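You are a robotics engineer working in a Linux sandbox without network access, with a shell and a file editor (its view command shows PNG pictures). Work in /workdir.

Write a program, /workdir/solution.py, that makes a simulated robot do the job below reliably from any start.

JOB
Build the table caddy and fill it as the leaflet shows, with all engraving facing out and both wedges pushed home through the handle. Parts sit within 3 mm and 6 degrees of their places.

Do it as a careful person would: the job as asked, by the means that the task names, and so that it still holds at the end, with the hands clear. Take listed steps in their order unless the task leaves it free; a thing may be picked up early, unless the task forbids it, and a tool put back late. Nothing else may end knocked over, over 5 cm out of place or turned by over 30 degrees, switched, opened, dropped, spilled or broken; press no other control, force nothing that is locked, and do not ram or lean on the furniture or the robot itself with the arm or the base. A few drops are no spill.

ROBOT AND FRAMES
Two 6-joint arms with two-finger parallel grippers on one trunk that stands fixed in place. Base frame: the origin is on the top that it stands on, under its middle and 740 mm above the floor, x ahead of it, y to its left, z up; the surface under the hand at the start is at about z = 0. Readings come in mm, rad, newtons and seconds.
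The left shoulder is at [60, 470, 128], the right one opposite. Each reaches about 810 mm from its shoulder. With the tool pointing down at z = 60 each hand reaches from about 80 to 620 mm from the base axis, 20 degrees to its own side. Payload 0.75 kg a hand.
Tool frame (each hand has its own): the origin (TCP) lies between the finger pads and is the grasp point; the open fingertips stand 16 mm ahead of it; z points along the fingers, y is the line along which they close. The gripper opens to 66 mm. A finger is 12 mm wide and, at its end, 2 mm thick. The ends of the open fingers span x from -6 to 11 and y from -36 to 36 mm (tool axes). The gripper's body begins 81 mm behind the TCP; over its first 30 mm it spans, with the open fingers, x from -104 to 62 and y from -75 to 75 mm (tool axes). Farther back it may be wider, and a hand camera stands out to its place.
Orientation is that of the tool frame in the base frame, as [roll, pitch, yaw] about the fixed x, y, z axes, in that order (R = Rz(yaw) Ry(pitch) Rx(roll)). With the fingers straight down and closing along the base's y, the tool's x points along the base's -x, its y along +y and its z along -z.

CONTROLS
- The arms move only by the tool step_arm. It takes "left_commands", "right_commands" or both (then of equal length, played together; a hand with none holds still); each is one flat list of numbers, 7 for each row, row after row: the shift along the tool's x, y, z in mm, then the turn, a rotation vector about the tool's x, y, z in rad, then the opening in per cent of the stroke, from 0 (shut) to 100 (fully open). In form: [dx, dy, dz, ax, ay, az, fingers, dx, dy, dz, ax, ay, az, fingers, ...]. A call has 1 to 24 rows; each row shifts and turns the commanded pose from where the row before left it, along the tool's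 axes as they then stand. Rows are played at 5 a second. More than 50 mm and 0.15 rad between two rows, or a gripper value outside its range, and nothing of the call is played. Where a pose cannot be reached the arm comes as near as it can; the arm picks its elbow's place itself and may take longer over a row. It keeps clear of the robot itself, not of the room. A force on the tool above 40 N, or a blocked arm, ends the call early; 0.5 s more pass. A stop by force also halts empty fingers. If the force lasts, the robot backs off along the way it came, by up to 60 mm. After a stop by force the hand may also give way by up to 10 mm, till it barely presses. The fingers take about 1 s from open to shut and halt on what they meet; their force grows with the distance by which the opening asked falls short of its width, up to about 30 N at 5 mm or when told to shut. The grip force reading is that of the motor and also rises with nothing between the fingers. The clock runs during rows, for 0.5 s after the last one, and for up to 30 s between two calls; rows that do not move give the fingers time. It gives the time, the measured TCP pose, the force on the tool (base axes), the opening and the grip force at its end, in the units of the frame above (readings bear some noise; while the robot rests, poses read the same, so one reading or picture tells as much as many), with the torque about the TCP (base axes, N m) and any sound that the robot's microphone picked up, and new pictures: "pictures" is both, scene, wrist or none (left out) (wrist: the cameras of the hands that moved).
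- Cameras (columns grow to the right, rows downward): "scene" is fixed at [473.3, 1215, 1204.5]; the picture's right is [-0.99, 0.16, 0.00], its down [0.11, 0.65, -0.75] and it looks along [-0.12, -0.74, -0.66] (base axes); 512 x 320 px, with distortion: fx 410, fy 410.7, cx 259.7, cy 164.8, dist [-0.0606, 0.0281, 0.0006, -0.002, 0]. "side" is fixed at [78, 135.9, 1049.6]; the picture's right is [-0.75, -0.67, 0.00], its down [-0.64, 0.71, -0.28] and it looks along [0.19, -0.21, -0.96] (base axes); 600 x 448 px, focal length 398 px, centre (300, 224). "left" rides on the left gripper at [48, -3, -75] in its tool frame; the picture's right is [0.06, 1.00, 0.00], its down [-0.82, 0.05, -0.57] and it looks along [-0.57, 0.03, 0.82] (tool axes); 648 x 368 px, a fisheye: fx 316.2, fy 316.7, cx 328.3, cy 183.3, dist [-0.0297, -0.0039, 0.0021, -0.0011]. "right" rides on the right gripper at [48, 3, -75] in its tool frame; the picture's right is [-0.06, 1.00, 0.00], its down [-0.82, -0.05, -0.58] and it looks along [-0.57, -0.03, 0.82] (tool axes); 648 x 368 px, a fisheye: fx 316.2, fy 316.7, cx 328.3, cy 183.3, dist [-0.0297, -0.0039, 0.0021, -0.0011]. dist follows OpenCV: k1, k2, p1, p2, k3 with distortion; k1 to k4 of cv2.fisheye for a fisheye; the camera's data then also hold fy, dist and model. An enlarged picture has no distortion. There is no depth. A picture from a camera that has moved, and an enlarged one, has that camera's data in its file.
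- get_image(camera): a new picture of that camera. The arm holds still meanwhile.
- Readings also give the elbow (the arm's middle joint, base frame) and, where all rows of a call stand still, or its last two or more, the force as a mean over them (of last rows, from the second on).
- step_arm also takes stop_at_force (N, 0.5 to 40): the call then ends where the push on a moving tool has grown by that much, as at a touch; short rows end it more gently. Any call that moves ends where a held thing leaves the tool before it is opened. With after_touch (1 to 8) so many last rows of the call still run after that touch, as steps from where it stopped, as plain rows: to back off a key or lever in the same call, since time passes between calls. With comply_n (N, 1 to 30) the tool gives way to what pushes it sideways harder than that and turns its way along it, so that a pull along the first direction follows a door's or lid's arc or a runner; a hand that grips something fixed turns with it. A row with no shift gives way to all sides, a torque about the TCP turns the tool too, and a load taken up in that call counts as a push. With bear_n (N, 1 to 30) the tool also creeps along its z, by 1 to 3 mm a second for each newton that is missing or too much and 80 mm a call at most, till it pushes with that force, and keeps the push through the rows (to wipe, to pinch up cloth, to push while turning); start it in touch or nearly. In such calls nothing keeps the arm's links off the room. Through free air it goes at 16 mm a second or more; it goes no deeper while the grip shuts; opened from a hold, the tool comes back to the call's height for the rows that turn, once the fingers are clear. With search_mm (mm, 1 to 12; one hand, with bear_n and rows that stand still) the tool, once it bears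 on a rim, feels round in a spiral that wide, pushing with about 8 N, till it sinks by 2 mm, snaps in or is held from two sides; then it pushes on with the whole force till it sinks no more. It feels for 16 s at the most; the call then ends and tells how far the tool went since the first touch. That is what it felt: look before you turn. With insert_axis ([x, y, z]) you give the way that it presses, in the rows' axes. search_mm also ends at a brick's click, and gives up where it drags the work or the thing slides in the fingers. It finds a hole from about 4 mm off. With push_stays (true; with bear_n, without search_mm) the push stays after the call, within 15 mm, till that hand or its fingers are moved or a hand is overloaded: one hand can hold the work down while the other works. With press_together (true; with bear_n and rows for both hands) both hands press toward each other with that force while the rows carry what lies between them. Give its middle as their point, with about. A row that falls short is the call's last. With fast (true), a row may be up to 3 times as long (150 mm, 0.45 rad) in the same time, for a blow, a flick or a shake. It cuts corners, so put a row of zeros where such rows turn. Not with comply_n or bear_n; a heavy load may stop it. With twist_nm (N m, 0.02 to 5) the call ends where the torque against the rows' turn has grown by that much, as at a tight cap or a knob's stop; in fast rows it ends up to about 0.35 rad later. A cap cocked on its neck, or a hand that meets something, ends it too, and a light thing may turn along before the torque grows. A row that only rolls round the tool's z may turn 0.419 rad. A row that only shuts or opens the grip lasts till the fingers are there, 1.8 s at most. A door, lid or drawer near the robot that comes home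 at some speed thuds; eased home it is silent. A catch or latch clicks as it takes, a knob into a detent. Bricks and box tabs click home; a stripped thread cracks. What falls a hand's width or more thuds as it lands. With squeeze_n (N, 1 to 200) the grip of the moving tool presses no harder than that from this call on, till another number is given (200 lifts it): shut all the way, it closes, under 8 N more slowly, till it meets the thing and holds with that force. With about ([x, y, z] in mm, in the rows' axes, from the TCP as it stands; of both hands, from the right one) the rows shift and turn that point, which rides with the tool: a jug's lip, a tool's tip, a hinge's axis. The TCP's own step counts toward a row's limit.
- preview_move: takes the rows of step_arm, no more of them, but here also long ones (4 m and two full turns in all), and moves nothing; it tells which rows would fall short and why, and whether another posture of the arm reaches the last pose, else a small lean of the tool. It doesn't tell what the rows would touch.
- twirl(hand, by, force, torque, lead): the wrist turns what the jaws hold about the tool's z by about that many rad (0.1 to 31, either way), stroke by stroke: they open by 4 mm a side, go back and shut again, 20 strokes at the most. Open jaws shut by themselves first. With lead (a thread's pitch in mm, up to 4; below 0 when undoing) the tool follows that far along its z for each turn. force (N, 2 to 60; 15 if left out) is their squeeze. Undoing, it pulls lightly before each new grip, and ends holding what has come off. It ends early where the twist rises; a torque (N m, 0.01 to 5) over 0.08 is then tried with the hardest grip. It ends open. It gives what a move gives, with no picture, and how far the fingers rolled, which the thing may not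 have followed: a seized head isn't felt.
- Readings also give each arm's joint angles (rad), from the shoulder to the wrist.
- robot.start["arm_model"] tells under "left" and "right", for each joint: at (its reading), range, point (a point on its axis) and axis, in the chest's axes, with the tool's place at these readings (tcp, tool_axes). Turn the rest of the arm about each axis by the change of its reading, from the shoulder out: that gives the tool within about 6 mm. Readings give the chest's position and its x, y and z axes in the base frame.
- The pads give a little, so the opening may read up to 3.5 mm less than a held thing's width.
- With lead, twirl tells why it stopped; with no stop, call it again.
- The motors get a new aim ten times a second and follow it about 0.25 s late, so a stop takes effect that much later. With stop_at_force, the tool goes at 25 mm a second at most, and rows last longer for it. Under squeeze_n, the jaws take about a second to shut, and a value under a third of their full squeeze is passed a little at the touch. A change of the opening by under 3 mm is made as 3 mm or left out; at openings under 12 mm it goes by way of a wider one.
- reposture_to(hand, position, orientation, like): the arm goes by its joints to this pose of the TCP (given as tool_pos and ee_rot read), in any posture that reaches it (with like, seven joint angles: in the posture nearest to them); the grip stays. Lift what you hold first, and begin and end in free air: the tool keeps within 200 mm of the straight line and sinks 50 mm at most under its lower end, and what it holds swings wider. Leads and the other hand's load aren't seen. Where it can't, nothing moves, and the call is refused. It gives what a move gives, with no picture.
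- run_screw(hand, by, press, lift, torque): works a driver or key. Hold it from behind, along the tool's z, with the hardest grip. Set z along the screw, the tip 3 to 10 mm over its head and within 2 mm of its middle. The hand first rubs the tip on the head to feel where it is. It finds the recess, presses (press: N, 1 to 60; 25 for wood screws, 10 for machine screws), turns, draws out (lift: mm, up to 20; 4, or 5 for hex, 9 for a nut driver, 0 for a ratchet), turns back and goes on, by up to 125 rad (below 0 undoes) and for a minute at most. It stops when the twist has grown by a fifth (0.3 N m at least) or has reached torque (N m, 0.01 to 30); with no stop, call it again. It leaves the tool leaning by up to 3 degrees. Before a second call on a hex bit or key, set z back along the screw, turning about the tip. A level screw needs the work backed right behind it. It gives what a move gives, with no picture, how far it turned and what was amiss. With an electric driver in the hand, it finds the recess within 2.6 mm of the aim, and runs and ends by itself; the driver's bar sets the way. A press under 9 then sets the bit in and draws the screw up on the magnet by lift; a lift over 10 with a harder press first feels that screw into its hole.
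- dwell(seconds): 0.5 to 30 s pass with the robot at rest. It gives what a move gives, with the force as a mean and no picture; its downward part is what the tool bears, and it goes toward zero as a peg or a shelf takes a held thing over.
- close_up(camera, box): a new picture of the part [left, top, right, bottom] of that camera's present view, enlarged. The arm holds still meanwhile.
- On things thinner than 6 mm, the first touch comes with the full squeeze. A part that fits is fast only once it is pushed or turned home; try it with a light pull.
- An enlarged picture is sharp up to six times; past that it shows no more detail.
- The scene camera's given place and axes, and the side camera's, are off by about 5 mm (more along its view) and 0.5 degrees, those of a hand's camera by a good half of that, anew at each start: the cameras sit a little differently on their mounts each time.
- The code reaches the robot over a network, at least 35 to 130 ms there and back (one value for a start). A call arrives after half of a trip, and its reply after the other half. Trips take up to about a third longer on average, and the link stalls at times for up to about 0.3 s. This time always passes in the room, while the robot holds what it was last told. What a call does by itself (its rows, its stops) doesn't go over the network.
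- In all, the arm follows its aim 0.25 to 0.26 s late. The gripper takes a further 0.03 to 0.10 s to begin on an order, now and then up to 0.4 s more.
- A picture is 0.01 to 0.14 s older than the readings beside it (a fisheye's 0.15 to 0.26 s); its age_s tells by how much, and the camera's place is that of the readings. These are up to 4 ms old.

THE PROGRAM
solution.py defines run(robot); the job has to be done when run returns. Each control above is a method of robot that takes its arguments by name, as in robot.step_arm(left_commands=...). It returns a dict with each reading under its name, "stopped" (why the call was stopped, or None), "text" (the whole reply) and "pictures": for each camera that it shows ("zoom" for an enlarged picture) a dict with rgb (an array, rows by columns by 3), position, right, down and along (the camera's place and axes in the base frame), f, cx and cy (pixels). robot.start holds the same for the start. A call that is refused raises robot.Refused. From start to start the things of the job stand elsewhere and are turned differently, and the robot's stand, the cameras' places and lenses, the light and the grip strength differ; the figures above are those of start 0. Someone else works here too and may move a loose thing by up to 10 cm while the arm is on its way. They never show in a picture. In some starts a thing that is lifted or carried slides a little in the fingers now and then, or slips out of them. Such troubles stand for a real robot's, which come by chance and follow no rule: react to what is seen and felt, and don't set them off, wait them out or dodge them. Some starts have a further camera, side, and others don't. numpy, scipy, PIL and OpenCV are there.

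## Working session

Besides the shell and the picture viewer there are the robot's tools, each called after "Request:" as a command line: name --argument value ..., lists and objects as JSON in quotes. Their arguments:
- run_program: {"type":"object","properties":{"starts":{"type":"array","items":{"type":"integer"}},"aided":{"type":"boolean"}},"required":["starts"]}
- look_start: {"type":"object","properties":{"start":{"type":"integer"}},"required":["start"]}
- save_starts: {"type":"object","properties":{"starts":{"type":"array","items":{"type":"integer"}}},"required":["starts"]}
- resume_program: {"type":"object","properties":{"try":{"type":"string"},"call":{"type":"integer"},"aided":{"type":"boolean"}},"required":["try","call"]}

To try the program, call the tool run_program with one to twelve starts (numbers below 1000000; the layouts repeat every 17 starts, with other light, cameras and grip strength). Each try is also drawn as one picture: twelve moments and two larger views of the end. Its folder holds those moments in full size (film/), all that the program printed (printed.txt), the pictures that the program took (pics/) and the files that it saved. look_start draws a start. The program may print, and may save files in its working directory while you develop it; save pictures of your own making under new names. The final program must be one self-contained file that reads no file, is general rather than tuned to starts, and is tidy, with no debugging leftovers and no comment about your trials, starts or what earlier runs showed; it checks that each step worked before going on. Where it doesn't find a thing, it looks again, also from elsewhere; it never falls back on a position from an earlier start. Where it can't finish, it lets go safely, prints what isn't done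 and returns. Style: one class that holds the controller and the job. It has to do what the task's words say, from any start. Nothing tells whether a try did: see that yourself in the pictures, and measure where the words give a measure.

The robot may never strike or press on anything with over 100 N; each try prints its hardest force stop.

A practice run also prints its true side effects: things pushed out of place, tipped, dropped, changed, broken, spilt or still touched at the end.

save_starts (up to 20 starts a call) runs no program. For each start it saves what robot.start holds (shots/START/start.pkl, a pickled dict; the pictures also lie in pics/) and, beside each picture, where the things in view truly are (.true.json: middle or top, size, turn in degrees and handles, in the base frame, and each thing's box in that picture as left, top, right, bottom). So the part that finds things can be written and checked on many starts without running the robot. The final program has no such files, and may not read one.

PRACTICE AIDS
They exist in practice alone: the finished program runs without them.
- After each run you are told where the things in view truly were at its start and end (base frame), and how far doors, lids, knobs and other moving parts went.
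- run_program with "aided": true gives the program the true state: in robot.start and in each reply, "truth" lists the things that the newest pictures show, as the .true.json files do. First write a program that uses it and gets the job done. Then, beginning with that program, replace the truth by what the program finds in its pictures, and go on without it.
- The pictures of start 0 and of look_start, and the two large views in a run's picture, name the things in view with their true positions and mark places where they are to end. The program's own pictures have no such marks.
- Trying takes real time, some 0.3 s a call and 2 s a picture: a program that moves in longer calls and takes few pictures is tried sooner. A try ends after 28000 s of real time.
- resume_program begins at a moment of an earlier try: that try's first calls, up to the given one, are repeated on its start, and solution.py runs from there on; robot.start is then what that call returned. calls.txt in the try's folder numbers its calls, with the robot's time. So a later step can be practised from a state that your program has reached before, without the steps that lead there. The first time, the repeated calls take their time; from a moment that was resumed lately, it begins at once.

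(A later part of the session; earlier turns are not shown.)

```bash
cd /workdir && cat src/b2_models.py
```

```text
def turned(*profile):
    """A round thing standing on its origin, from (radius, bottom, top) sections. It is searched for from its x."""
    height = profile[-1][2]
    radius, levels = profile[0][0], np.linspace(0.1, 0.85, 4) * profile[0][2]
    solids = [column(*section) for section in profile]
    return Record(flat=False, profile=profile, radius=radius, middle=np.array([0, 0, height / 2]), solids=solids,
                  points=np.vstack([s.points for s in solids]), thick=0.0,
                  covered=np.vstack([lattice([0], [-0.6 * radius, 0.6 * radius], levels), [(0.7 * radius, 0, 4)] * 2]),
                  beside=np.vstack([lattice([0], [-radius - 8, radius + 8], levels), (radius + 2, 0, -7)]))


def round_edges(shape, eye):
    """The outline of a round thing as the eye sees it, in the form of plate_edges."""
    bearing, away = np.arctan2(eye[1], eye[0]), np.hypot(eye[0], eye[1])
    edges = []
    for (radius, bottom, top), kind in zip(shape.profile, (BODY, CAP)):
        half = np.arccos(min(radius / away, 1))
        for angle in (bearing - half, bearing + half) if half > 0.5 else ():
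            out = np.array([np.cos(angle), np.sin(angle), 0])
            edges += [(*radius * out + z * Z, *Z, *out, kind) for z in np.arange(bottom + 4, top - 2, 2.5)]
        rim, z, end = (radius - 0.6, bottom + 0.7, -Z) if kind == BODY else (radius - 0.1, top - 1, Z)
        for angle in np.arange(47) * 2 * np.pi / 47:
            out = np.array([np.cos(angle), np.sin(angle), 0])
            if (eye - z * Z) @ end > 0 or eye @ out > max(radius + 4, away / 2.2):
                edges.append((*rim * out + z * Z, *np.cross(Z, out), *out + end, kind))
    edges = np.reshape(edges, (-1, 10))
    return edges[:, :3], edges[:, 3:6], edges[:, 6:9], edges[:, 9].astype(int)


def fixture(solids, covered=(), beside=()):
    """A thing to keep off. It is found by the points that it covers, and those just beside it."""
    return Record(flat=False, profile=None, solids=solids, middle=np.zeros(3), covered=np.array(covered),
                  beside=np.array(beside))


BOTTLE = turned((21, 0, 102), (18, 104, 121.5), (6, 121.5, 146))
SHAKER = turned((17, 0, 72), (16, 72, 85), (11, 85, 88))
DISPENSER = turned((12.6, 0, 72), (13.3, 72, 86.5))
SHAPES = {
    "base": BASE, "handle": HANDLE, "first end wall": END_WALL, "second end wall": END_WALL,
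    "far long wall": LONG_WALL, "near long wall": LONG_WALL, "deck": DECK,
    "first wedge": WEDGE, "second wedge": WEDGE, "plaque": PLAQUE,
    "salt": SHAKER, "pepper": SHAKER, "toothpicks": DISPENSER, "ketchup": BOTTLE, "mustard": BOTTLE,
    "racks": fixture([block(-128, 128, -85, 85, 0, 8),
                      *(block(x - 12, x + 12, -85, 85, 0, 24) for x in range(-110, 111, 55)),
                      block(70, 120, -370, -160, 0, 8), block(83, 107, -370, -160, 0, 24),
                      block(-92, 22, -576, -564, 0, 19), block(-92, 22, -506, -494, 0, 19)],
                     [*lattice([-118, -83, 0, 83, 118], [-68, -60, 60, 68], [8]),
                      *lattice([82, 108], [-360, -310, -240, -170], [8])],
                     [*lattice([-83, -28, 28, 83], [-90, 90], [0]), *lattice([-142], [-50, 0, 50], [0]),
                      *lattice([60], [-360, -310, -240, -170], [0]), *lattice([95], [-382, -148], [0])]),
    "walls": fixture([block(380, 900, -1500, 900, 0, 900, step=4000),
                      block(-900, 900, -1500, -875, 0, 900, step=4000)]),
    "leaflet": fixture([solid([*corners(-98, 98, -211, 211, 0, 0), *corners(0, 0, -211, 211, 268, 268)])],
                       [*lattice([-94], np.linspace(-202, 202, 9), [10]), *lattice([-80], [-202, 202], [50])],
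                       [*lattice([-106], np.linspace(-202, 202, 9), [0]), *lattice([-94, -80], [-222, 222], [0])]),
}
MAST = [column(50, 0, 80),
        solid([*corners(-50, 28, -30, 30, 80, 80), *corners(-260, -140, -30, 30, 800, 800)], 20)]
TABLE = [(np.eye(4), [block(-2000, 2000, -2000, 2000, -100, 0, step=4000)])]
STAND = [(np.eye(4), MAST)] + [(shift(*SHOULDER[hand][:2]), [column(100, 0, 40)]) for hand in HANDS]
UNEXPLORED = {"table": block(-2000, 2000, -2000, 2000, -900, 150, step=4000),
              "back": block(480, 2000, -350, 350, 0, 900, step=4000),
              "side": block(-2000, 2000, -2000, -570, 0, 900, step=4000)}
CONDIMENTS = ("salt", "pepper", "toothpicks", "ketchup", "mustard")
TINTS = {"salt": (0.5, 0, 0.5), "pepper": (-0.4, -0.4, -0.2), "toothpicks": (-1.2, 2, -0.8), "ketchup": (1, -1, 0),
         "mustard": (0, 1, -1)}

# Bounds on log(red / green), log(green / blue) and log(green), each less the table's.
WOOD = ((0.03, 0.33, -9), (0.6, 0.95, 9))
COLOURS = {"salt": ((0.07, 0.06, -0.6), (0.3, 0.35, 9)), "pepper": ((-0.1, -0.1, -9), (0.35, 0.45, -0.85)),
           "toothpicks": ((-9, 0.2, -9), (-0.22, 9, 9)), "ketchup": ((0.75, -9, -9), (9, 9, 9)),
           "mustard": ((0.08, 0.95, -9), (0.7, 9, 9)), "leaflet": ((0.07, 0.06, 0), (0.3, 0.35, 9))}
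WEDGES = ("second wedge", "first wedge")
ORDER = ("handle", "first end wall", "second end wall", "near long wall", "far long wall", "deck", *WEDGES,
         *CONDIMENTS, "plaque")

# Where each part stands in the racks, and where the leaflet has it on the base.
IN_RACK = {name: shift(x, y, z) @ turn("z", -90) @ UPRIGHT for name, (x, y, z) in {
    "handle": (110, 0, 16), "first end wall": (-110, 0, 16), "second end wall": (-55, 0, 16),
    "far long wall": (0, 0, 16), "near long wall": (55, 0, 16),
    "first wedge": (95, -345, 8), "second wedge": (95, -280, 8), "plaque": (95, -195, 8)}.items()}
SPARE_SLOT = shift(55, 20, 8) @ turn("z", -90) @ UPRIGHT
TOP = shift(z=BASE_THICK / 2)
ON_BASE = {
    "base": np.eye(4),
    "handle": TOP @ UPRIGHT,
    "first end wall": TOP @ shift(x=-96) @ turn("z", 90) @ UPRIGHT,
    "second end wall": TOP @ shift(x=96) @ turn("z", 90) @ UPRIGHT,
    "far long wall": TOP @ shift(y=56) @ turn("z", 180) @ UPRIGHT,
    "near long wall": TOP @ shift(y=-56) @ UPRIGHT,
    "deck": TOP @ shift(z=WALL + THICK / 2),
    "first wedge": TOP @ shift(-24, -THICK / 2, WALL + THICK) @ turn("z", 90) @ UPRIGHT,
    "second wedge": TOP @ shift(24, -THICK / 2, WALL + THICK) @ turn("z", 90) @ UPRIGHT,
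    "salt": TOP @ shift(-66, -28), "pepper": TOP @ shift(66, -28), "toothpicks": TOP @ shift(0, 37),
    "ketchup": TOP @ shift(-66, 28.5), "mustard": TOP @ shift(66, 28.5),
    "plaque": TOP @ shift(y=-47) @ UPRIGHT,
}
SITE = shift(226, 8, BASE_TOP - BASE_THICK / 2) @ turn("z", 180)
WORK_SPACE = block(-160, 160, -110, 110, -5, 200)
ENGRAVED = {"far long wall": (45, 15, 38), "near long wall": (45, 15, 38), "plaque": (18, 45, 100)}


def stances(name):
    """The ways that a thing may rest on the table."""
    shape = SHAPES[name]
    if shape.profile:
        return [np.eye(4), shift(z=shape.radius) @ turn("y", 90) @ shift(*-shape.middle)]
    return [shift(z={"base": SITE[2, 3], "deck": 22}.get(name, 0))]


# ---------------------------------------------------------------- how the things are handled

def grasps(choices, clear, width=THICK, room=18, squeeze=200, press=0.0, brush=0.0):
    """Grasps, from pairs of a cost and a tool pose in the thing's frame.

    The fingers open by `room` more than the width, and are off the thing `clear` further back. Before they shut
    they go `press` deeper, or else as far as what the thing lies on. They may `brush` what is near by so much.
    """
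    return [Record(cost=cost, pose=T @ shift(-PAD), held=T @ shift(-PAD), clear=clear, width=width,
                   opening=min(width + room, STROKE), squeeze=squeeze, press=press, brush=brush) for cost, T in choices]


def askew(grasp, angles):
    """A grasp that comes in turned about the fingertips. The thing turns into line as they shut."""
    tips = shift(PAD, 0, TIP - 6)
    return Record(**dict(vars(grasp), pose=grasp.held @ tips @ pose(rot(angles)) @ inv(tips),
                         cost=grasp.cost + 1 + 6 * np.linalg.norm(angles)))


def face_pinches(places, y, tilts, clear, cost=0.0, brush=0.0):
    """Grasps of a plate's faces with the fingertips at x, y. They come from its top, or tilted from there."""
    return grasps([(cost + abs(tilt - tilts[0]) / 10,
                    shift(x, y) @ turn("z", tilt) @ UPRIGHT @ turn("z", roll) @ shift(z=-TIP))
                   for x in places for tilt in tilts for roll in (0, 180)], clear, brush=brush)


def rim_pinches(shape):
    """Grasps of a plate's faces from all round it."""
    depth, found = min((shape.high - shape.low).min() / 3.6, 16), []
    for point, normal in zip(shape.points[1::5], shape.normals[1::5]):
        tip = point - depth * normal
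        if inside(shape, tip[:2]) > 3.5 and ((shape.points - point) @ normal).max() < 9:
            found += face_pinches(tip[:1], tip[1], heading(normal) - np.array([90, 60, 120]), depth + 14,
                                  np.linalg.norm(tip - shape.middle) / 60, 1.5)
    return found


def edge_pinches(places, width, bearing=0, room=16, flips=(0, 180), leans=(0, 20, -20)):
    """Grasps of two opposite edges of a lying plate. They close along its y, turned by the bearing."""
    return grasps([(abs(lean) / 10 + abs(x) / 60, shift(x, y) @ turn("z", bearing + roll) @ turn("x", flip)
                    @ shift(z=0.3 + abs(lean) / 10) @ turn("y", lean) @ DOWN @ shift(z=-TIP))
                   for x, y in places for flip in flips for lean in leans for roll in (0, 180)],
                  8, width, room, press=4.5, brush=2.5)


def apart(first, second):
    """The room between two grippers that hold one thing, while either of them comes or goes."""
    return min(distances(empty_gripper(first.opening).planes, apply(
        shift(z=a) @ inv(first.held) @ second.held @ shift(z=-b), empty_gripper(second.opening).points)).min()
        for a, b in ((0, 0), (0, 30), (30, 0)))


def gate(level, corner=(0, 0), edge=0.0, tilt=0.0, inset=0.0, play=0.6, sides=(1, -1, 1, -1)):
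    """An opening that a part meets at a level short of its place, with an edge of some length.

    The part is tilted for a corner to lead. That corner is set in by `inset`, dipped by `depth`, and slid to
    the opening's end, which lies at most `play` beyond. It is deeper than `drop` once all the edge is in.
    The sides tell which corner leads in each attempt, with 0 for neither.
    """
    slope = edge * np.sin(tilt * DEG)
    return Record(level=level, corner=np.array([*corner, 0.0]), tilt=tilt, inset=inset, play=play, sides=sides,
                  depth=np.clip(0.8 * slope, 0.3, 4), drop=max(slope + 0.6, 2.2))


def handling(hand, host, choices, feet, gates, views, twins=(), back=Y, aside=(0, 0, 0), rescues=()):
    """How a part is handled: in one of some grasps, or first in one of the rescues if it has fallen.

    The host is the part that guides it in, and `back` is its own axis along which it would come out. The views
    are bearings and tilts to watch it from, and the twins are the turns that leave it looking the same. It has
    room to swerve towards `aside`, in its own frame, on its way in.
    """
    return Record(hand=hand, host=host, grasps=choices, feet=np.array(feet, float), gates=gates, views=views,
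                  twins=[np.eye(4), *twins], back=back, aside=np.array(aside), rescues=rescues)


def condiment_handling(shape, height):
    spins = [turn("z", angle) for angle in range(0, 360, 20)]
    choices = [(abs(tilt) / 10, shift(z=height) @ spin @ turn("y", tilt) @ DOWN)
               for tilt in (0, 8, -8, 16, -16, 30, -30, 45, -45, 60, -60) for spin in spins]
    sides = [(abs(lean) / 10 + abs(rise) / 10, shift(z=0.42 * height + rise) @ spin @ turn("y", lean + tilt) @ DOWN
              @ shift(z=7 - TIP)) for rise in (0, 12, -12, -24) for lean in (0, 25, -25, 45, -45)
             for tilt in (90, -90) for spin in spins]
    return handling("right", "deck", grasps(choices, 34, 2 * shape.radius, 24, 15), [(0, 0, 0)],
                    [gate(WALL + THICK)], [(-140, 50), (-50, 50)], spins[1:], Z,
                    rescues=grasps(sides, shape.radius + 12, 2 * shape.radius, 12, 15, brush=2.5))


def end_wall_handling(views, aside):
    return handling("left", "base", face_pinches([-20, 20], 30, LEANS, 30), both(44, -8),
                    [gate(8, (44, -8), 18, 6.5, 1.8)], views, FLIP, aside=aside,
                    rescues=rim_pinches(END_WALL) + edge_pinches([(-52.5, 25), (0, 25), (52.5, 25)], WALL))


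def long_wall_handling(views):
    gates = [gate(WALL, (92.45, 0), 185, 3.5, 3, 1.5), gate(8, (67, -8), 24, 2, 0.7, sides=(0, 0, 1, 0, -1))]
    return handling("left", "base", face_pinches([0], 38, LEANS, 16), both(67, -8), gates, views, aside=-Z,
                    rescues=rim_pinches(LONG_WALL) + edge_pinches([(x, 25) for x in (-80, -32, 0, 32, 80)], WALL))


def both(x, y, z=0):
    return np.array([(-x, y, z), (x, y, z)])


LEANS = (0, 10, -10, 20, -20, 30, -30, 40, -40)
FLIP = [turn("y", 180)]
BASE_GRASPS = grasps([(0, shift(x, y) @ turn("z", roll) @ DOWN @ shift(z=-TIP))
                      for x in (-55, 55) for y in (-63.2, 63.2) for roll in (0, 180)], 9, 7, 5.5)
HANDLING = {name: how for names, how in [
    (["base"], handling("left", None, BASE_GRASPS, both(0, 0), [], [])),
    (["handle"], handling(
        "left", "base", face_pinches([0], 105, LEANS, 24), both(67, -8), [gate(8, (67, -8), 24, 6.5, 1.8)],
        [(60, 55), (145, 55)], FLIP, rescues=rim_pinches(HANDLE) + edge_pinches([(-80, 25), (80, 25)], WALL)
        + edge_pinches([(0, 116.2)], 17.7, room=14))),
    (["first end wall"], end_wall_handling([(150, 55), (120, 50)], -Z)),
    (["second end wall"], end_wall_handling([(120, 50), (60, 55)], Z)),
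    (["far long wall"], long_wall_handling([(60, 55), (145, 55)])),
    (["near long wall"], long_wall_handling([(100, 25), (150, 35)])),
    (["deck"], handling(
        "right", "handle", edge_pinches([(0, 58.2)], 15.5, 0, 12, [0], [0]), both(40, 0, -THICK / 2),
        [gate(125 - WALL)], [(-120, 55), (-35, 55)], back=Z, rescues=rim_pinches(DECK)
        + edge_pinches([(0, 58.2), (-66, 58.3), (66, 58.3)], 15.4, 0, 12) + edge_pinches(both(66, -56)[:, :2], 19.8))),
    (WEDGES, handling(
        "left", "handle", face_pinches([-7], 23, (45, 50, 40, 55), 18), [(20, 0, 0), (0, 13, 0)], [gate(20)],
        [(175, 45), (150, 35)], back=-X, aside=Y, rescues=face_pinches([11], 6, (-90, -120, -150), 22)
        + rim_pinches(WEDGE) + edge_pinches([(13, 6)], 12) + edge_pinches([(-8, 24)], 16, 90))),
    (["plaque"], handling(
        "left", "deck", face_pinches([0], 88, LEANS, 28), both(27.5, 0),
        [gate(WALL + THICK, (27.5, 0), 55, 4, 1.8, 1.0)], [(120, 35), (165, 45)],
        rescues=rim_pinches(PLAQUE) + edge_pinches([(0, 45), (0, 20), (0, 80)], 55, 90))),
    (["salt", "pepper"], condiment_handling(SHAKER, 82)),
    (["toothpicks"], condiment_handling(DISPENSER, 82)),
    (["ketchup", "mustard"], condiment_handling(BOTTLE, 93)),
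] for name in names}


def spread(*values):
    """Three lengths in mm and three angles in degrees."""
    return np.array(values) * [1, 1, 1, DEG, DEG, DEG]


PLAY = spread(0.5, 0.5, 0.5, 0.12, 0.12, 0.12)
SIGHT = spread(0.06, 0.06, 0.8, 0.25, 0.25, 0.04)
TRUST = np.array([1.0, 0.7, 0.3, 0.5, 0.4])
LEVERS = np.array([550, 550, 400, 220, 220, 110])
RUN_UP = np.array([1.0, -1.8, -1.5, -1.4, 1.4, 1.6]) * DEG
PARKED = {hand: shift(330, 380 * side, 300) @ turn("z", -20 * side) @ DOWN for hand, side in zip(HANDS, (1, -1))}
SCANS = {"base": [(215, -100), (220, 0)], "left": [(330, 245), (430, 120), (330, 20)],
         "right": [(200, -120), (400, -100), (520, -230), (570, -400), (420, -520), (220, -520), (250, -410),
                   (330, -300)]}
MARGIN, ARM_MARGIN = 20.0, 10.0
```

```bash
cd /workdir && cat src/d_estimate.py src/e_motion.py
```

```text
class CaddyJob:
    """The controller of both arms, and the job that it does."""

    def __init__(self, robot):
        self.robot = robot
        self.random = np.random.default_rng(0)
        self.things, self.slots = {}, {}
        self.state, self.cov = np.zeros(0), np.zeros((0, 0))
        self.read, self.anchor, self.joints, self.loads, self.mount, self.lens = {}, {}, {}, {}, {}, {}
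        self.opening, self.grasp, self.source, self.snags = {hand: STROKE for hand in HANDS}, {}, None, []
        self.trim = {hand: np.zeros(6) for hand in HANDS}
        self.adrift, self.missing, self.scans, self.unexplored = set(), set(), [], dict(UNEXPLORED)
        self.tries, self.unsteady = dict.fromkeys(HANDLING, 0), {*IN_RACK, "deck"}
        for hand in HANDS:
            self.reserve(hand, [2.2 * DEG] * 6 + [0, 0.6 * DEG, 0.8 * DEG, 4 * DEG, 4 * DEG, 0])
            self.state[self.slots[hand]][6:] = np.array([0, 1, 0.6, 6, 6, 0]) * DEG
            self.reserve(hand + " play", PLAY)
        self.take(robot.start)
        self.aim = dict(self.read)
        for hand in HANDS:
            self.mount[hand] = inv(self.read[hand]) @ camera_pose(robot.start["pictures"][hand])
            self.lens[hand] = make_lens(robot.start["pictures"][hand])
            self.put(hand + " camera", self.mount[hand], spread(3, 3, 3, 0.3, 0.3, 0.3), hand)

    # ------------------------------------------------------------ the estimate

    def reserve(self, name, doubt):
        """Gives a name its own part of the state, or starts that part afresh."""
        if name not in self.slots:
            self.slots[name] = slice(len(self.state), len(self.state) + len(doubt))
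            self.state, self.cov = np.pad(self.state, (0, len(doubt))), np.pad(self.cov, (0, len(doubt)))
        part = self.slots[name]
        self.state[part] = self.cov[part] = self.cov[:, part] = 0
        self.cov[part, part] = np.diag(np.square(doubt))

    def put(self, name, T, doubt, parent=None):
        """Takes a thing to be at T in its parent's frame, give or take the doubt."""
        self.things[name] = Record(pose=T, parent=parent, shape=SHAPES.get(name))
        self.reserve(name, doubt)

    def relative(self, name, frame):
        return inv(self.where(frame)) @ self.where(name)

    def loosen(self, name, doubt, frame=None):
        """Adds to the doubt about a thing. The doubt is given in some frame, or else in its own."""
        root = np.diag(doubt) if frame is None else adjoint(inv(self.where(name)) @ frame) * doubt
        self.cov[self.slots[name], self.slots[name]] += root @ root.T

    def unsettle(self, name, share=1.0):
        """Allows for a thing having slid without notice: in the fingers, in its slot, or on the table."""
        parent = self.things[name].parent
        if parent in HANDS:
            self.loosen(name, share * spread(4, 0.2, 5, 1.5, 4, 0.6), self.where(parent) @ shift(z=TIP - 8))
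        elif parent and SHAPES[name].flat and name != "deck":
            self.loosen(name, share * spread(1, 2, 0.5, 2, 0.3, 1))
        else:
            doubt = spread(0.7, 0.7, 2, 1, 1, 0.3) if parent else spread(5, 5, 0, 0, 0, 2)
            self.loosen(name, share * doubt, shift(*self.where(name)[:3, 3]))

    def take(self, reply):
        """Notes a reply's readings."""
        self.reply = reply
        for hand in HANDS:
            R = Rotation.from_euler("xyz", reply[hand + "_ee_rot"]).as_matrix()
            self.note(hand, pose(R, reply[hand + "_tool_pos"]))

    def note(self, hand, T, least=40.0):
        """Notes a tool's reading. What the calibration leaves unexplained fades as the arm moves."""
        moved = span(self.anchor.setdefault(hand, T), T)
        if moved > least:
            keep, part, self.anchor[hand] = min(np.exp(-moved / 200), 0.97), self.slots[hand + " play"], T
            self.state[part] *= keep
            self.cov[part] *= keep
            self.cov[:, part] *= keep
            self.loosen(hand + " play", PLAY * np.sqrt(1 - keep ** 2))
        self.read[hand], self.joints[hand] = T, arm_joints(hand, T)
        frames = arm_frames(hand, self.joints[hand])
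        self.loads[hand] = joint_loads(frames, joint_twists(frames))

    def true_joints(self, hand, state=None):
        errors = (self.state if state is None else state)[self.slots[hand]]
        return self.joints[hand] + errors[:6] + errors[6:] * self.loads[hand]

    def where(self, name, state=None):
        """The pose of a thing, or of a hand's tool."""
        state = self.state if state is None else state
        if name in HANDS:
            return arm_frames(name, self.true_joints(name, state))[-1] @ screw(state[self.slots[name + " play"]])
        thing = self.things[name]
        T = thing.pose @ screw(state[self.slots[name]])
        return self.where(thing.parent, state) @ T if thing.parent else T

    def sway(self, name, state):
        """How a thing's twist about the base's origin depends on the state."""
        if name in HANDS:
            slope, own = np.zeros((6, len(state))), name + " play"
            twists = joint_twists(arm_frames(name, self.true_joints(name, state)))
            slope[:, self.slots[name]] = np.hstack([twists, twists * self.loads[name]])
        else:
            parent, own = self.things[name].parent, name
            slope = self.sway(parent, state) if parent else np.zeros((6, len(state)))
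        slope[:, self.slots[own]] = adjoint(self.where(name, state))
        return slope

    def arm(self, hand, state=None):
        """The (pose, solids) pairs of an arm, the fingers first."""
        return (gripper(self.where(hand, state), self.reply[hand + "_opening"])
                + links(hand, self.true_joints(hand, state)))

    def visible_edges(self, view, names, state):
        """For each thing, the edges that nothing hides, in the thing's own frame."""
        camera = self.where(view.hand + " camera", state)
        eye, shown = camera[:3, 3], {}
        poses = {name: self.where(name, state) for name, thing in self.things.items() if thing.shape}
        shapes = {name: self.things[name].shape for name in poses}
        arms = [placed(*part) for part in self.arm(view.hand, state)[:2] + self.arm(OTHER[view.hand], state)]
        for name in names:
            shape, T = shapes[name], poses[name]
            edges = (plate_edges if shape.flat else round_edges)(shape, apply(inv(T), eye))
            points = apply(T, edges[0])
            local = apply(inv(camera), points)
            keep = np.flatnonzero((local[:, 2] > 20) & (points[:, 2] > -20) & in_frame(view, project(view, local)))
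            solids = arms + [placed(poses[n], s.solids) for n, s in shapes.items() if n != name and not s.flat]
            if len(keep):
                keep = keep[~blocked(np.vstack(solids), eye, points[keep], 1.0)]
            if len(keep) and "racks" in poses:
                beyond = points[keep] + 3 * (points[keep] - eye)
                backed = blocked(placed(poses["racks"], shapes["racks"].solids), eye, beyond, 1.0)
                keep = keep[~backed | (edges[3][keep] != FACE_ON_GROUND)]
            for other, plate_shape in shapes.items():
                if other != name and plate_shape.flat and len(keep):
                    sight = plate_shape, apply(inv(poses[other]), eye), apply(inv(poses[other]), points[keep])
                    before, behind = plate_cuts(*sight, 0.5)
                    lost = before | behind & (edges[3][keep] == FACE_ON_GROUND)
                    if name == "pepper" and other in ("deck", *WEDGES):  # It is as dark as their holes and rims.
                        lost |= plate_cuts(*sight, 25)[1] & ~plate_cuts(*sight, -2)[1]
                    keep = keep[~lost]
            if len(keep) >= 8:
                shown[name] = [column[keep] for column in edges]
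        return shown

    def relate(self, view, shown, state):
        """The edges in the camera's frame, and how the things' twists there depend on the state."""
        camera = view.hand + " camera"
        back, own = inv(self.where(camera, state)), self.sway(camera, state)
        points, tangents, outward, slopes = [], [], [], []
        for name, (P, T, N, _) in shown.items():
            D = back @ self.where(name, state)
            points.append(apply(D, P))
            tangents.append(T @ D[:3, :3].T)
            outward.append(N @ D[:3, :3].T)
            slopes.append(adjoint(back) @ (self.sway(name, state) - own))
        owner = np.repeat(np.arange(len(shown)), [len(P) for P in points])
        kinds = np.concatenate([edges[3] for edges in shown.values()])
        return np.vstack(points), np.vstack(tangents), np.vstack(outward), kinds, owner, np.vstack(slopes)

    def rough_fit(self, view, names):
        """The likely state whose outlines lie nearest to the picture's edges, found by sampling."""
        shown = self.visible_edges(view, names, self.state)
        if not shown:
            return self.state
        points, tangents, outward, kinds, owner, slopes = self.relate(view, shown, self.state)
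        usable = [np.flatnonzero((owner == k) & np.isin(kinds, (FACE_ON_RIM, FACE_ON_GROUND, BODY)))
                  for k in range(len(shown))]
        tints = [TINTS.get(name) if len(index) > 12 else None for name, index in zip(shown, usable)]
        usable = [index if len(index) > 12 else np.flatnonzero((owner == k) & (kinds != RIM_ON_GROUND))
                  for k, index in enumerate(usable)]
        total = sum(map(len, usable))
        if total < 8:
            return self.state
        pick = np.concatenate([index[::min(total // 120, len(index) // 25) + 1] for index in usable])
        view.edges.update({tint: edge_distances(edge_sectors(view, tint)) for tint in set(tints) - set(view.edges)})
        maps = np.vstack(list(view.edges.values()))
        points, owner = points[pick], owner[pick]
        normals = edge_lines(view, points, tangents[pick], outward[pick])[1]
        sectors = np.round(np.arctan2(normals[:, 1], normals[:, 0]) * 8 / np.pi).astype(int) % 16
        sectors += 16 * np.array([list(view.edges).index(tint) for tint in tints])[owner]
        values, vectors = np.linalg.eigh(slopes @ self.cov @ slopes.T)
        basis = self.cov @ slopes.T @ vectors / np.sqrt(np.maximum(values, 1e-12))
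        twists = (slopes @ basis).reshape(len(shown), 6, -1)[owner]
        moves = (twists[:, :3] + np.cross(twists[:, 3:], points[:, :, None], axis=1)).astype(np.float32)
        draws = self.random.normal(size=(3000, basis.shape[1])) * np.linspace(0, 1.4, 3000)[:, None] ** 0.5
        for limit in np.array([14, 10, 7, 5, 3]) * max(1, view.focal[0] / 450):
            moved = points.astype(np.float32) + np.moveaxis(moves @ draws.T.astype(np.float32), 2, 0)
            index = np.clip(project(view, moved) + 0.5, 0, view.size - 1).astype(int)
            cost = np.minimum(maps[sectors, index[..., 1], index[..., 0]].astype(float) / limit, 1).mean(1)
            elite = draws[np.argsort(cost + 0.002 * np.square(draws).sum(1))[:20]]
            parents = elite[self.random.integers(0, [[6], [20], [20]], (3, 800))]
            draws = np.vstack([elite, parents[0] + 0.6 * (parents[1] - parents[2])
                               + 0.01 * limit * self.random.normal(size=parents[0].shape)])
        return self.state + basis @ elite[0]

    def fit(self, view, names, rough=False):
        """Fits outlines to a picture. Gives the new state and covariance, and the share of edges found."""
        state = self.rough_fit(view, names) if rough else self.state
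        first, slack = 7 * max(1, view.focal[0] / 450), {}
        for step, reach in enumerate((first, first * 0.7, first * 0.5, 2.5, 2.5)):
            if step % 2 == 0:
                shown = self.visible_edges(view, names, state)
                if not shown:
                    return Record(state=self.state, cov=self.cov, found=0, share={}, count={})
            points, tangents, outward, kinds, owner, slopes = self.relate(view, shown, state)
            extra = np.array([slack.get(name, np.zeros(6)) for name in shown])
            points = points + extra[owner, :3] + np.cross(extra[owner, 3:], points)
            pixels, normals, gradients = edge_lines(view, points, tangents, outward)
            offsets, clarity = seek_edges(view, pixels, normals, kinds, reach)
            rows = np.zeros((len(points), len(slopes)))
            rows[np.arange(len(points))[:, None], 6 * owner[:, None] + np.arange(6)] = np.c_[
                gradients, np.cross(points, gradients)]
            scale = np.linalg.norm(gradients, axis=1)
            trust = clarity * TRUST[kinds] / (0.3 + 0.08 * scale ** 2)
            noise = block_diag(*(sight_noise(points[owner == k].mean(0)) for k in range(len(shown))))
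            link = self.cov @ slopes.T
            prior, done, misses = slopes @ link + noise, slopes @ (state - self.state) + extra.ravel(), offsets
            for _ in range(4):
                weights = trust / (1 + (misses / (0.3 * reach + 0.1 * scale)) ** 2) ** 2
                information = rows.T @ (rows * weights[:, None])
                gain = np.linalg.inv(np.eye(len(slopes)) + information @ prior)
                pull = gain @ (rows.T @ (weights * offsets) + information @ done)
                misses = offsets - rows @ (prior @ pull - done)
            state, slack = self.state + link @ pull, dict(zip(shown, (noise @ pull).reshape(-1, 6)))
        cov = self.cov - link @ gain @ information @ link.T
        found = (clarity > 0.3) & (np.abs(misses) < 0.8 + np.where(kinds < BODY, 0.25, 0.55) * scale)
        return Record(state=state, cov=(cov + cov.T) / 2, found=found.sum(),
                      share={n: np.average(found[owner == k], weights=TRUST[kinds][owner == k])
                             for k, n in enumerate(shown)},
                      count={n: len(edges[0]) for n, edges in shown.items()})

    def snap(self, hand, points=None):
        """A picture from a hand's camera: the whole of it, or enlarged around some points."""
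        if points is None:
            picture = self.robot.get_image(camera=hand)["pictures"][hand]
        else:
            whole = self.lens[hand]
            pixels = np.clip(project(whole, apply(inv(self.where(hand + " camera")), points)), 0, whole.size)
            low, high = pixels.min(0), pixels.max(0)
            half = np.clip((high - low).max() / 2 + 10, 60, whole.size[1] / 2)
            middle = np.clip((low + high) / 2, half, whole.size - half)
            box = np.r_[middle - half, middle + half].tolist()
            picture = self.robot.close_up(camera=hand, box=box)["pictures"]["zoom"]
        self.note(hand, camera_pose(picture) @ inv(self.mount[hand]), 0.4)
        self.note(OTHER[hand], self.read[OTHER[hand]], 0.4)
        return make_view(picture, hand)

    def match(self, view, names, rough=False):
        """Takes in what a picture shows of some things. Gives how well it shows them, and notes those missing."""
< truncated lines 247-258 >
....items() if share < 0.45 and fit.count[name] > 60}
        while min(fit.share.values(), default=1) < 0.55:
            names.remove(min(fit.share, key=fit.share.get))
            fit = self.fit(view, names, rough)
        self.state, self.cov, self.missing = fit.state, fit.cov, self.missing - set(fit.share)
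        return fit.share

    def outline(self, *names):
        """Points all round some things."""
        return np.vstack([apply(self.where(name), s.points) for name in names for s in SHAPES[name].solids])

    # ------------------------------------------------------------ planning

    def motor_joints(self, hand, q):
        """The readings at which the joints truly stand at q."""
        frames, errors = arm_frames(hand, q), self.state[self.slots[hand]]
        return q - errors[:6] - errors[6:] * joint_loads(frames, joint_twists(frames))

    def reach(self, hand, T):
        """The joint angles for a tool pose, or None where it is out of reach."""
        q = arm_joints(hand, T)
        motor = q - self.state[self.slots[hand]][:6]
        return q if q[2] > JOINT_LOW[2] and (motor > JOINT_LOW).all() and (motor < JOINT_HIGH).all() else None

    def carried(self, by):
        """The things that go along with a hand or with another thing."""
        own = [name for name, thing in self.things.items() if thing.shape and thing.parent == by]
        return own + [name for other in own for name in self.carried(other)]

    def scene(self, ignore):
        """The (pose, solids) pairs of all that stands on the table."""
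        return STAND + [(self.where(name), thing.shape.solids)
                        for name, thing in self.things.items() if thing.shape and name not in ignore]

    def obstacles(self, hand, ignore=(), other_arm=True):
        """Everything that this arm must keep off."""
        scene = gather(TABLE + self.scene([*ignore, *self.carried(hand)])
                       + [(np.eye(4), [zone]) for zone in self.unexplored.values()])
        if other_arm:
            scene.planes = np.vstack([scene.planes, gather(self.arm(OTHER[hand])).planes - [0, 0, 0, ARM_MARGIN]])
        return scene

    def body(self, hand):
        """The gripper in the tool's frame, with what it holds."""
        return gather(gripper(np.eye(4), self.reply[hand + "_opening"])
                      + [(self.relative(name, hand), SHAPES[name].solids) for name in self.carried(hand)])

    def clearance(self, hand, q, body, scene):
        frames = arm_frames(hand, q)
        cloud = np.vstack([apply(frames[6], body.points), apply(frames[1], UPPER_ARM[0].points),
                           apply(frames[2], LOWER_ARM[0].points)])
        around = apply(inv(frames[6]), scene.points)
        around = around[((around > body.points.min(0) - 30) & (around < body.points.max(0) + 30)).all(1)]
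        return min(distances(scene.planes, cloud).min(), distances(body.planes, around).min(initial=np.inf))

    def room_at(self, hand, T, body, scene):
        q = self.reach(hand, T)
        return -np.inf if q is None else self.clearance(hand, q, body, scene)

    def raised(self, hand, T, rise):
        """Joint angles for a pose higher up, drawn in towards the shoulder as far as that takes."""
        inward = unit((SHOULDER[hand] - T[:3, 3]) * [1, 1, 0])
        for draw in (0, 25, 50, 90, 140):
            q = self.reach(hand, shift(*(inward * draw + [0, 0, rise])) @ T)
            if q is not None:
                return q
        return None

    def route(self, hand, goal, margin=MARGIN):
        """Joint angles along a free way to a tool pose, or None."""
        here, start, end = self.where(hand), self.true_joints(hand), self.reach(hand, goal)
        body, scene = self.body(hand), self.obstacles(hand)
        if end is None or self.clearance(hand, end, body, scene) < 0:
            return None
        ends = [(q, self.clearance(hand, q, body, scene) - 2) for q in (start, end)]

        def free(q):
            need = min(margin, *(room + 0.15 * np.abs((q - other) * LEVERS).max() for other, room in ends))
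            return self.clearance(hand, q, body, scene) >= need

        def between(a, b):
            return np.linspace(a, b, int(np.abs((b - a) * LEVERS).max() / 12) + 2)[1:]

        def passable(a, b):
            steps = between(a, b)
            return all(free(q) for k in (3, 1, 4, 2, 0) for q in steps[k::5])

        if passable(start, end):
            return [start, *between(start, end)]
        nodes = [self.raised(hand, T, rise) for T in (here, goal) for rise in (30, 60, 110, 180)]
        nodes += [self.reach(hand, T @ shift(z=-back)) for T in (here, goal) for back in (30, 70, 130)]
        nodes = [q for q in nodes + [self.reach(hand, PARKED[hand]), (start + end) / 2] if q is not None]
        for a, b in self.random.integers(len(nodes), size=(70, 2)):
            q = (nodes[a] + nodes[b]) / 2 + self.random.normal(size=6) * [0.25, 0.2, 0.2, 0.2, 0.2, 0.4]
            nodes.append(np.clip(q, JOINT_LOW + 0.1, JOINT_HIGH - 0.1))
        nodes = np.array([start, end] + list(filter(free, nodes)))
        lengths, sound = np.linalg.norm((nodes[:, None] - nodes) * LEVERS, axis=2) + 30, set()
        for _ in range(400):
            before, chain = dijkstra(lengths, indices=1, return_predecessors=True)[1], [0]
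            if before[0] < 0:
                return None
            while chain[-1] != 1:
                chain.append(before[chain[-1]])
            for a, b in zip(chain, chain[1:]):
                if (a, b) not in sound and not passable(nodes[a], nodes[b]):
                    lengths[a, b] = lengths[b, a] = np.inf
                    break
                sound.add((a, b))
            else:
                return [start] + [q for a, b in zip(chain, chain[1:]) for q in between(nodes[a], nodes[b])]
        return None

    # ------------------------------------------------------------ moving

    def command(self, hand, T):
        """The pose to command for the tool to be truly at T."""
        q = arm_joints(hand, T @ inv(screw(self.state[self.slots[hand + " play"]])))
        return arm_frames(hand, self.motor_joints(hand, q))[-1]

    def play(self, hand, aims, rest=0, **options):
        """Commands poses one after the other, then rests for some rows."""
        rows, last = [], self.aim[hand]
        for aim in aims:
            step = gap(last, aim)
            count = int(max(np.linalg.norm(step[:3]) / 48, np.linalg.norm(step[3:]) / 0.145)) + 1
            rows += [blend(last, aim, (k + 1) / count) for k in range(count)]
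            last = aim
        rows += [last] * rest
        for k in range(0, len(rows), 24):
            numbers = []
            for aim in rows[k:k + 24]:
                step = gap(self.aim[hand], aim)
                step = np.r_[step[:3].round(1), step[3:].round(4)]
                numbers += [*step.tolist(), float(100 * self.opening[hand] / STROKE)]
                self.aim[hand] = self.aim[hand] @ pose(rot(step[3:]), step[:3])
            self.take(self.robot.step_arm(**{hand + "_commands": numbers}, **options))
            if "short" in self.reply["text"]:
                self.adrift.add(hand)
            if self.reply["stopped"] or span(self.aim[hand], self.read[hand]) > 60:
                self.aim[hand] = self.read[hand]
                self.adrift.add(hand)
                raise RuntimeError(f"the {hand} arm was stopped: {self.reply['stopped']}")
            if any(self.carried(either) and not self.holds(either) for either in HANDS):
                raise RuntimeError("a thing has left the fingers")

    def realign(self, hand):
        """Rows go on from the robot's own aim, which a stop or a release may shift. This sets it anew."""
        T = self.aim[hand]
        try:
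            self.take(self.robot.reposture_to(
                hand=hand, position=T[:3, 3].tolist(), like=list(self.reply[hand + "_joint angles"]),
                orientation=Rotation.from_matrix(T[:3, :3]).as_euler("xyz").tolist()))
            self.adrift.discard(hand)
        except self.robot.Refused:
            self.adrift.add(hand)

    def travel(self, hand, goal, rest=2, path=None):
        """Moves the tool to a pose through free air."""
        for margin in (MARGIN, MARGIN / 2, MARGIN / 2, MARGIN / 3):
            path = path or self.route(hand, goal, margin)
        if path is None:
            raise RuntimeError(f"no free way for the {hand} arm")
        if hand in self.adrift:
            self.realign(hand)
        self.trim[hand] = np.zeros(6)
        poses = [arm_frames(hand, q)[-1] for q in path]
        steps = [gap(A, B) for A, B in zip(poses, poses[1:])]
        times = np.cumsum([0] + [max(np.linalg.norm(s[:3]) / 40, np.linalg.norm(s[3:]) / 0.13) for s in steps])
        count = int(times[-1] * 1.15) + 2
        phase = np.arange(1, count + 1) / count
        moments = (phase - 0.1 * np.sin(2 * np.pi * phase)) * times[-1]
        joints = np.array([np.interp(moments, times, column) for column in np.transpose(path)]).T
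        self.play(hand, [self.command(hand, arm_frames(hand, q)[-1]) for q in joints], rest)
        if hand in self.adrift or span(self.aim[hand], self.read[hand]) > 25:
            self.realign(hand)
        self.open_wide(hand)

    def open_wide(self, hand):
        """Takes empty fingers out of the camera's view, if they have the room."""
        if self.opening[hand] < STROKE and not self.carried(hand) and self.clearance(
                hand, self.true_joints(hand), empty_gripper(STROKE), self.obstacles(hand)) > 8:
            self.grip(hand, STROKE, 3, squeeze_n=200)

    def park(self, hand):
        if span(self.where(hand), PARKED[hand]) > 60:
            self.travel(hand, PARKED[hand], 0)

    def trimmed(self, hand, T):
        """The joint angles to command so that the tool, held back by friction, comes to rest at T."""
        return arm_joints(hand, self.command(hand, T)) + self.trim[hand]

    def slide(self, hand, goal, pace=10.0, rest=0, **options):
        """Moves the tool straight to a pose."""
        start, end = self.aim[hand], arm_frames(hand, self.trimmed(hand, goal))[-1]
        count = int(span(start, end) / pace) + 1
        self.play(hand, [blend(start, end, (k + 1) / count) for k in range(count)], rest, **options)

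    def ease(self, hand, goal, strain=7.0):
        """Moves the tool to a pose bit by bit, and gives up where it is held back by more than the strain."""
        start, end = self.aim[hand], arm_frames(hand, self.trimmed(hand, goal))[-1]
        way, count = unit((end - start)[:3, 3]), int(span(start, end) / 7) + 1
        strain += (end - self.command(hand, goal))[:3, 3] @ way
        for k in range(count):
            self.play(hand, [blend(start, end, (k + share) / count) for share in (0.5, 1)], k == count - 1)
            if (self.aim[hand] - self.read[hand])[:3, 3] @ way > strain:
                return False
        return True

    def run_in(self, hand, goal, back):
        """Backs off and comes in again. Every joint comes from afar, so its friction acts the same each time."""
        start = arm_joints(hand, shift(*back) @ goal) - arm_joints(hand, goal)
        start = np.where(np.abs(start) > np.abs(RUN_UP) / 2, np.sign(start), np.sign(RUN_UP)) * np.maximum(
            np.abs(start), np.abs(RUN_UP))
        start[1] = min(start[1], RUN_UP[1])
        q = self.trimmed(hand, goal)
        self.play(hand, [arm_frames(hand, q + start * share)[-1]
                         for share in (0.35, 0.7, 1, 1, 0.8, 0.6, 0.4, 0.2, 0)], 2)

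    def miss(self, hand, goal, back, points):
        """How far points of the tool's frame lie from where they should. Along the way back it counts less."""
        errors = apply(self.where(hand), points) - apply(goal, points)
        along = errors @ unit(back)
        return max(np.linalg.norm(errors - np.outer(along, unit(back)), axis=1).max(), np.abs(along).max() / 3)

    def settle(self, hand, goal, back, points, tolerance, runs=5):
        """Runs in to a pose again and again, each time aiming off by what the run before missed."""
        for run in range(runs):
            tried = self.trim[hand].any()
            target = goal if tried else shift(*10 * unit(back)) @ goal
            self.run_in(hand, target, back)
            miss = self.miss(hand, target, back, points)
            if tried and miss < tolerance * (1 + 0.1 * run):
                break
            self.correct(hand, target, 0.4 if tried and miss < 3 else 1)

    def correct(self, hand, goal, share):
        """Aims off by a share of what the tool now misses."""
        error = arm_joints(hand, goal) - arm_joints(hand, self.where(hand))
        self.trim[hand] = np.clip(self.trim[hand] + share * error, -3 * DEG, 3 * DEG)

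    def dipped(self, hand, T, point, depth):
        """A tool pose after the shoulder alone has lowered a point of the tool's frame."""
        q = arm_joints(hand, T)
        q[1] += depth / np.linalg.norm((apply(T, point) - SHOULDER[hand])[:2])
        return arm_frames(hand, q)[-1] @ inv(arm_frames(hand, arm_joints(hand, T))[-1]) @ T

    def grip(self, hand, opening, rows=3, **options):
        self.opening[hand] = opening
        self.play(hand, [], rows, **options)

    # ------------------------------------------------------------ looking

    def viewpoint(self, hand, target, bearing, tilt, distance, roll):
        """The tool pose from which the hand's camera has a point ahead of the fingers."""
        sight = pose(None, target) @ turn("z", bearing) @ turn("y", -tilt) @ turn("z", roll) @ DOWN
        return sight @ shift(z=-distance) @ turn("y", 20) @ shift(*-self.mount[hand][:3, 3])

    def watch(self, hand, points, bearing, tilt, distance, roll=0.0, ignore=()):
        """Brings a hand's camera to where it has a clear view of some points, near the view asked for."""
        target, wish = (points.min(0) + points.max(0)) / 2, np.array([bearing, tilt, distance, roll])
        body, scene = self.body(hand), self.obstacles(hand)
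        screens = gather(self.scene([*ignore, *self.carried(hand)]) + self.arm(OTHER[hand])).planes
        sparse, choices = points[::len(points) // 40 + 1], []
        for k in range(160):
            change = self.random.normal(size=4) * k / 80
            T = self.viewpoint(hand, target, *(wish + change * [25, 12, 40, 35]))
            if self.room_at(hand, T, body, scene) > MARGIN:
                hidden = blocked(screens, apply(T, self.mount[hand][:3, 3]), sparse, -1.0).mean()
                choices.append((np.linalg.norm(change) + 6 * hidden, k, T))
            if choices and min(choices)[0] < k / 60:
                break
        for _, _, T in sorted(choices)[:3]:
            path = self.route(hand, T)
            if path:
                self.travel(hand, T, 3, path)
                return True
        return False

    def look(self, hand, names, points=None, rough=False):
        return self.match(self.snap(hand, points), names, rough)
```

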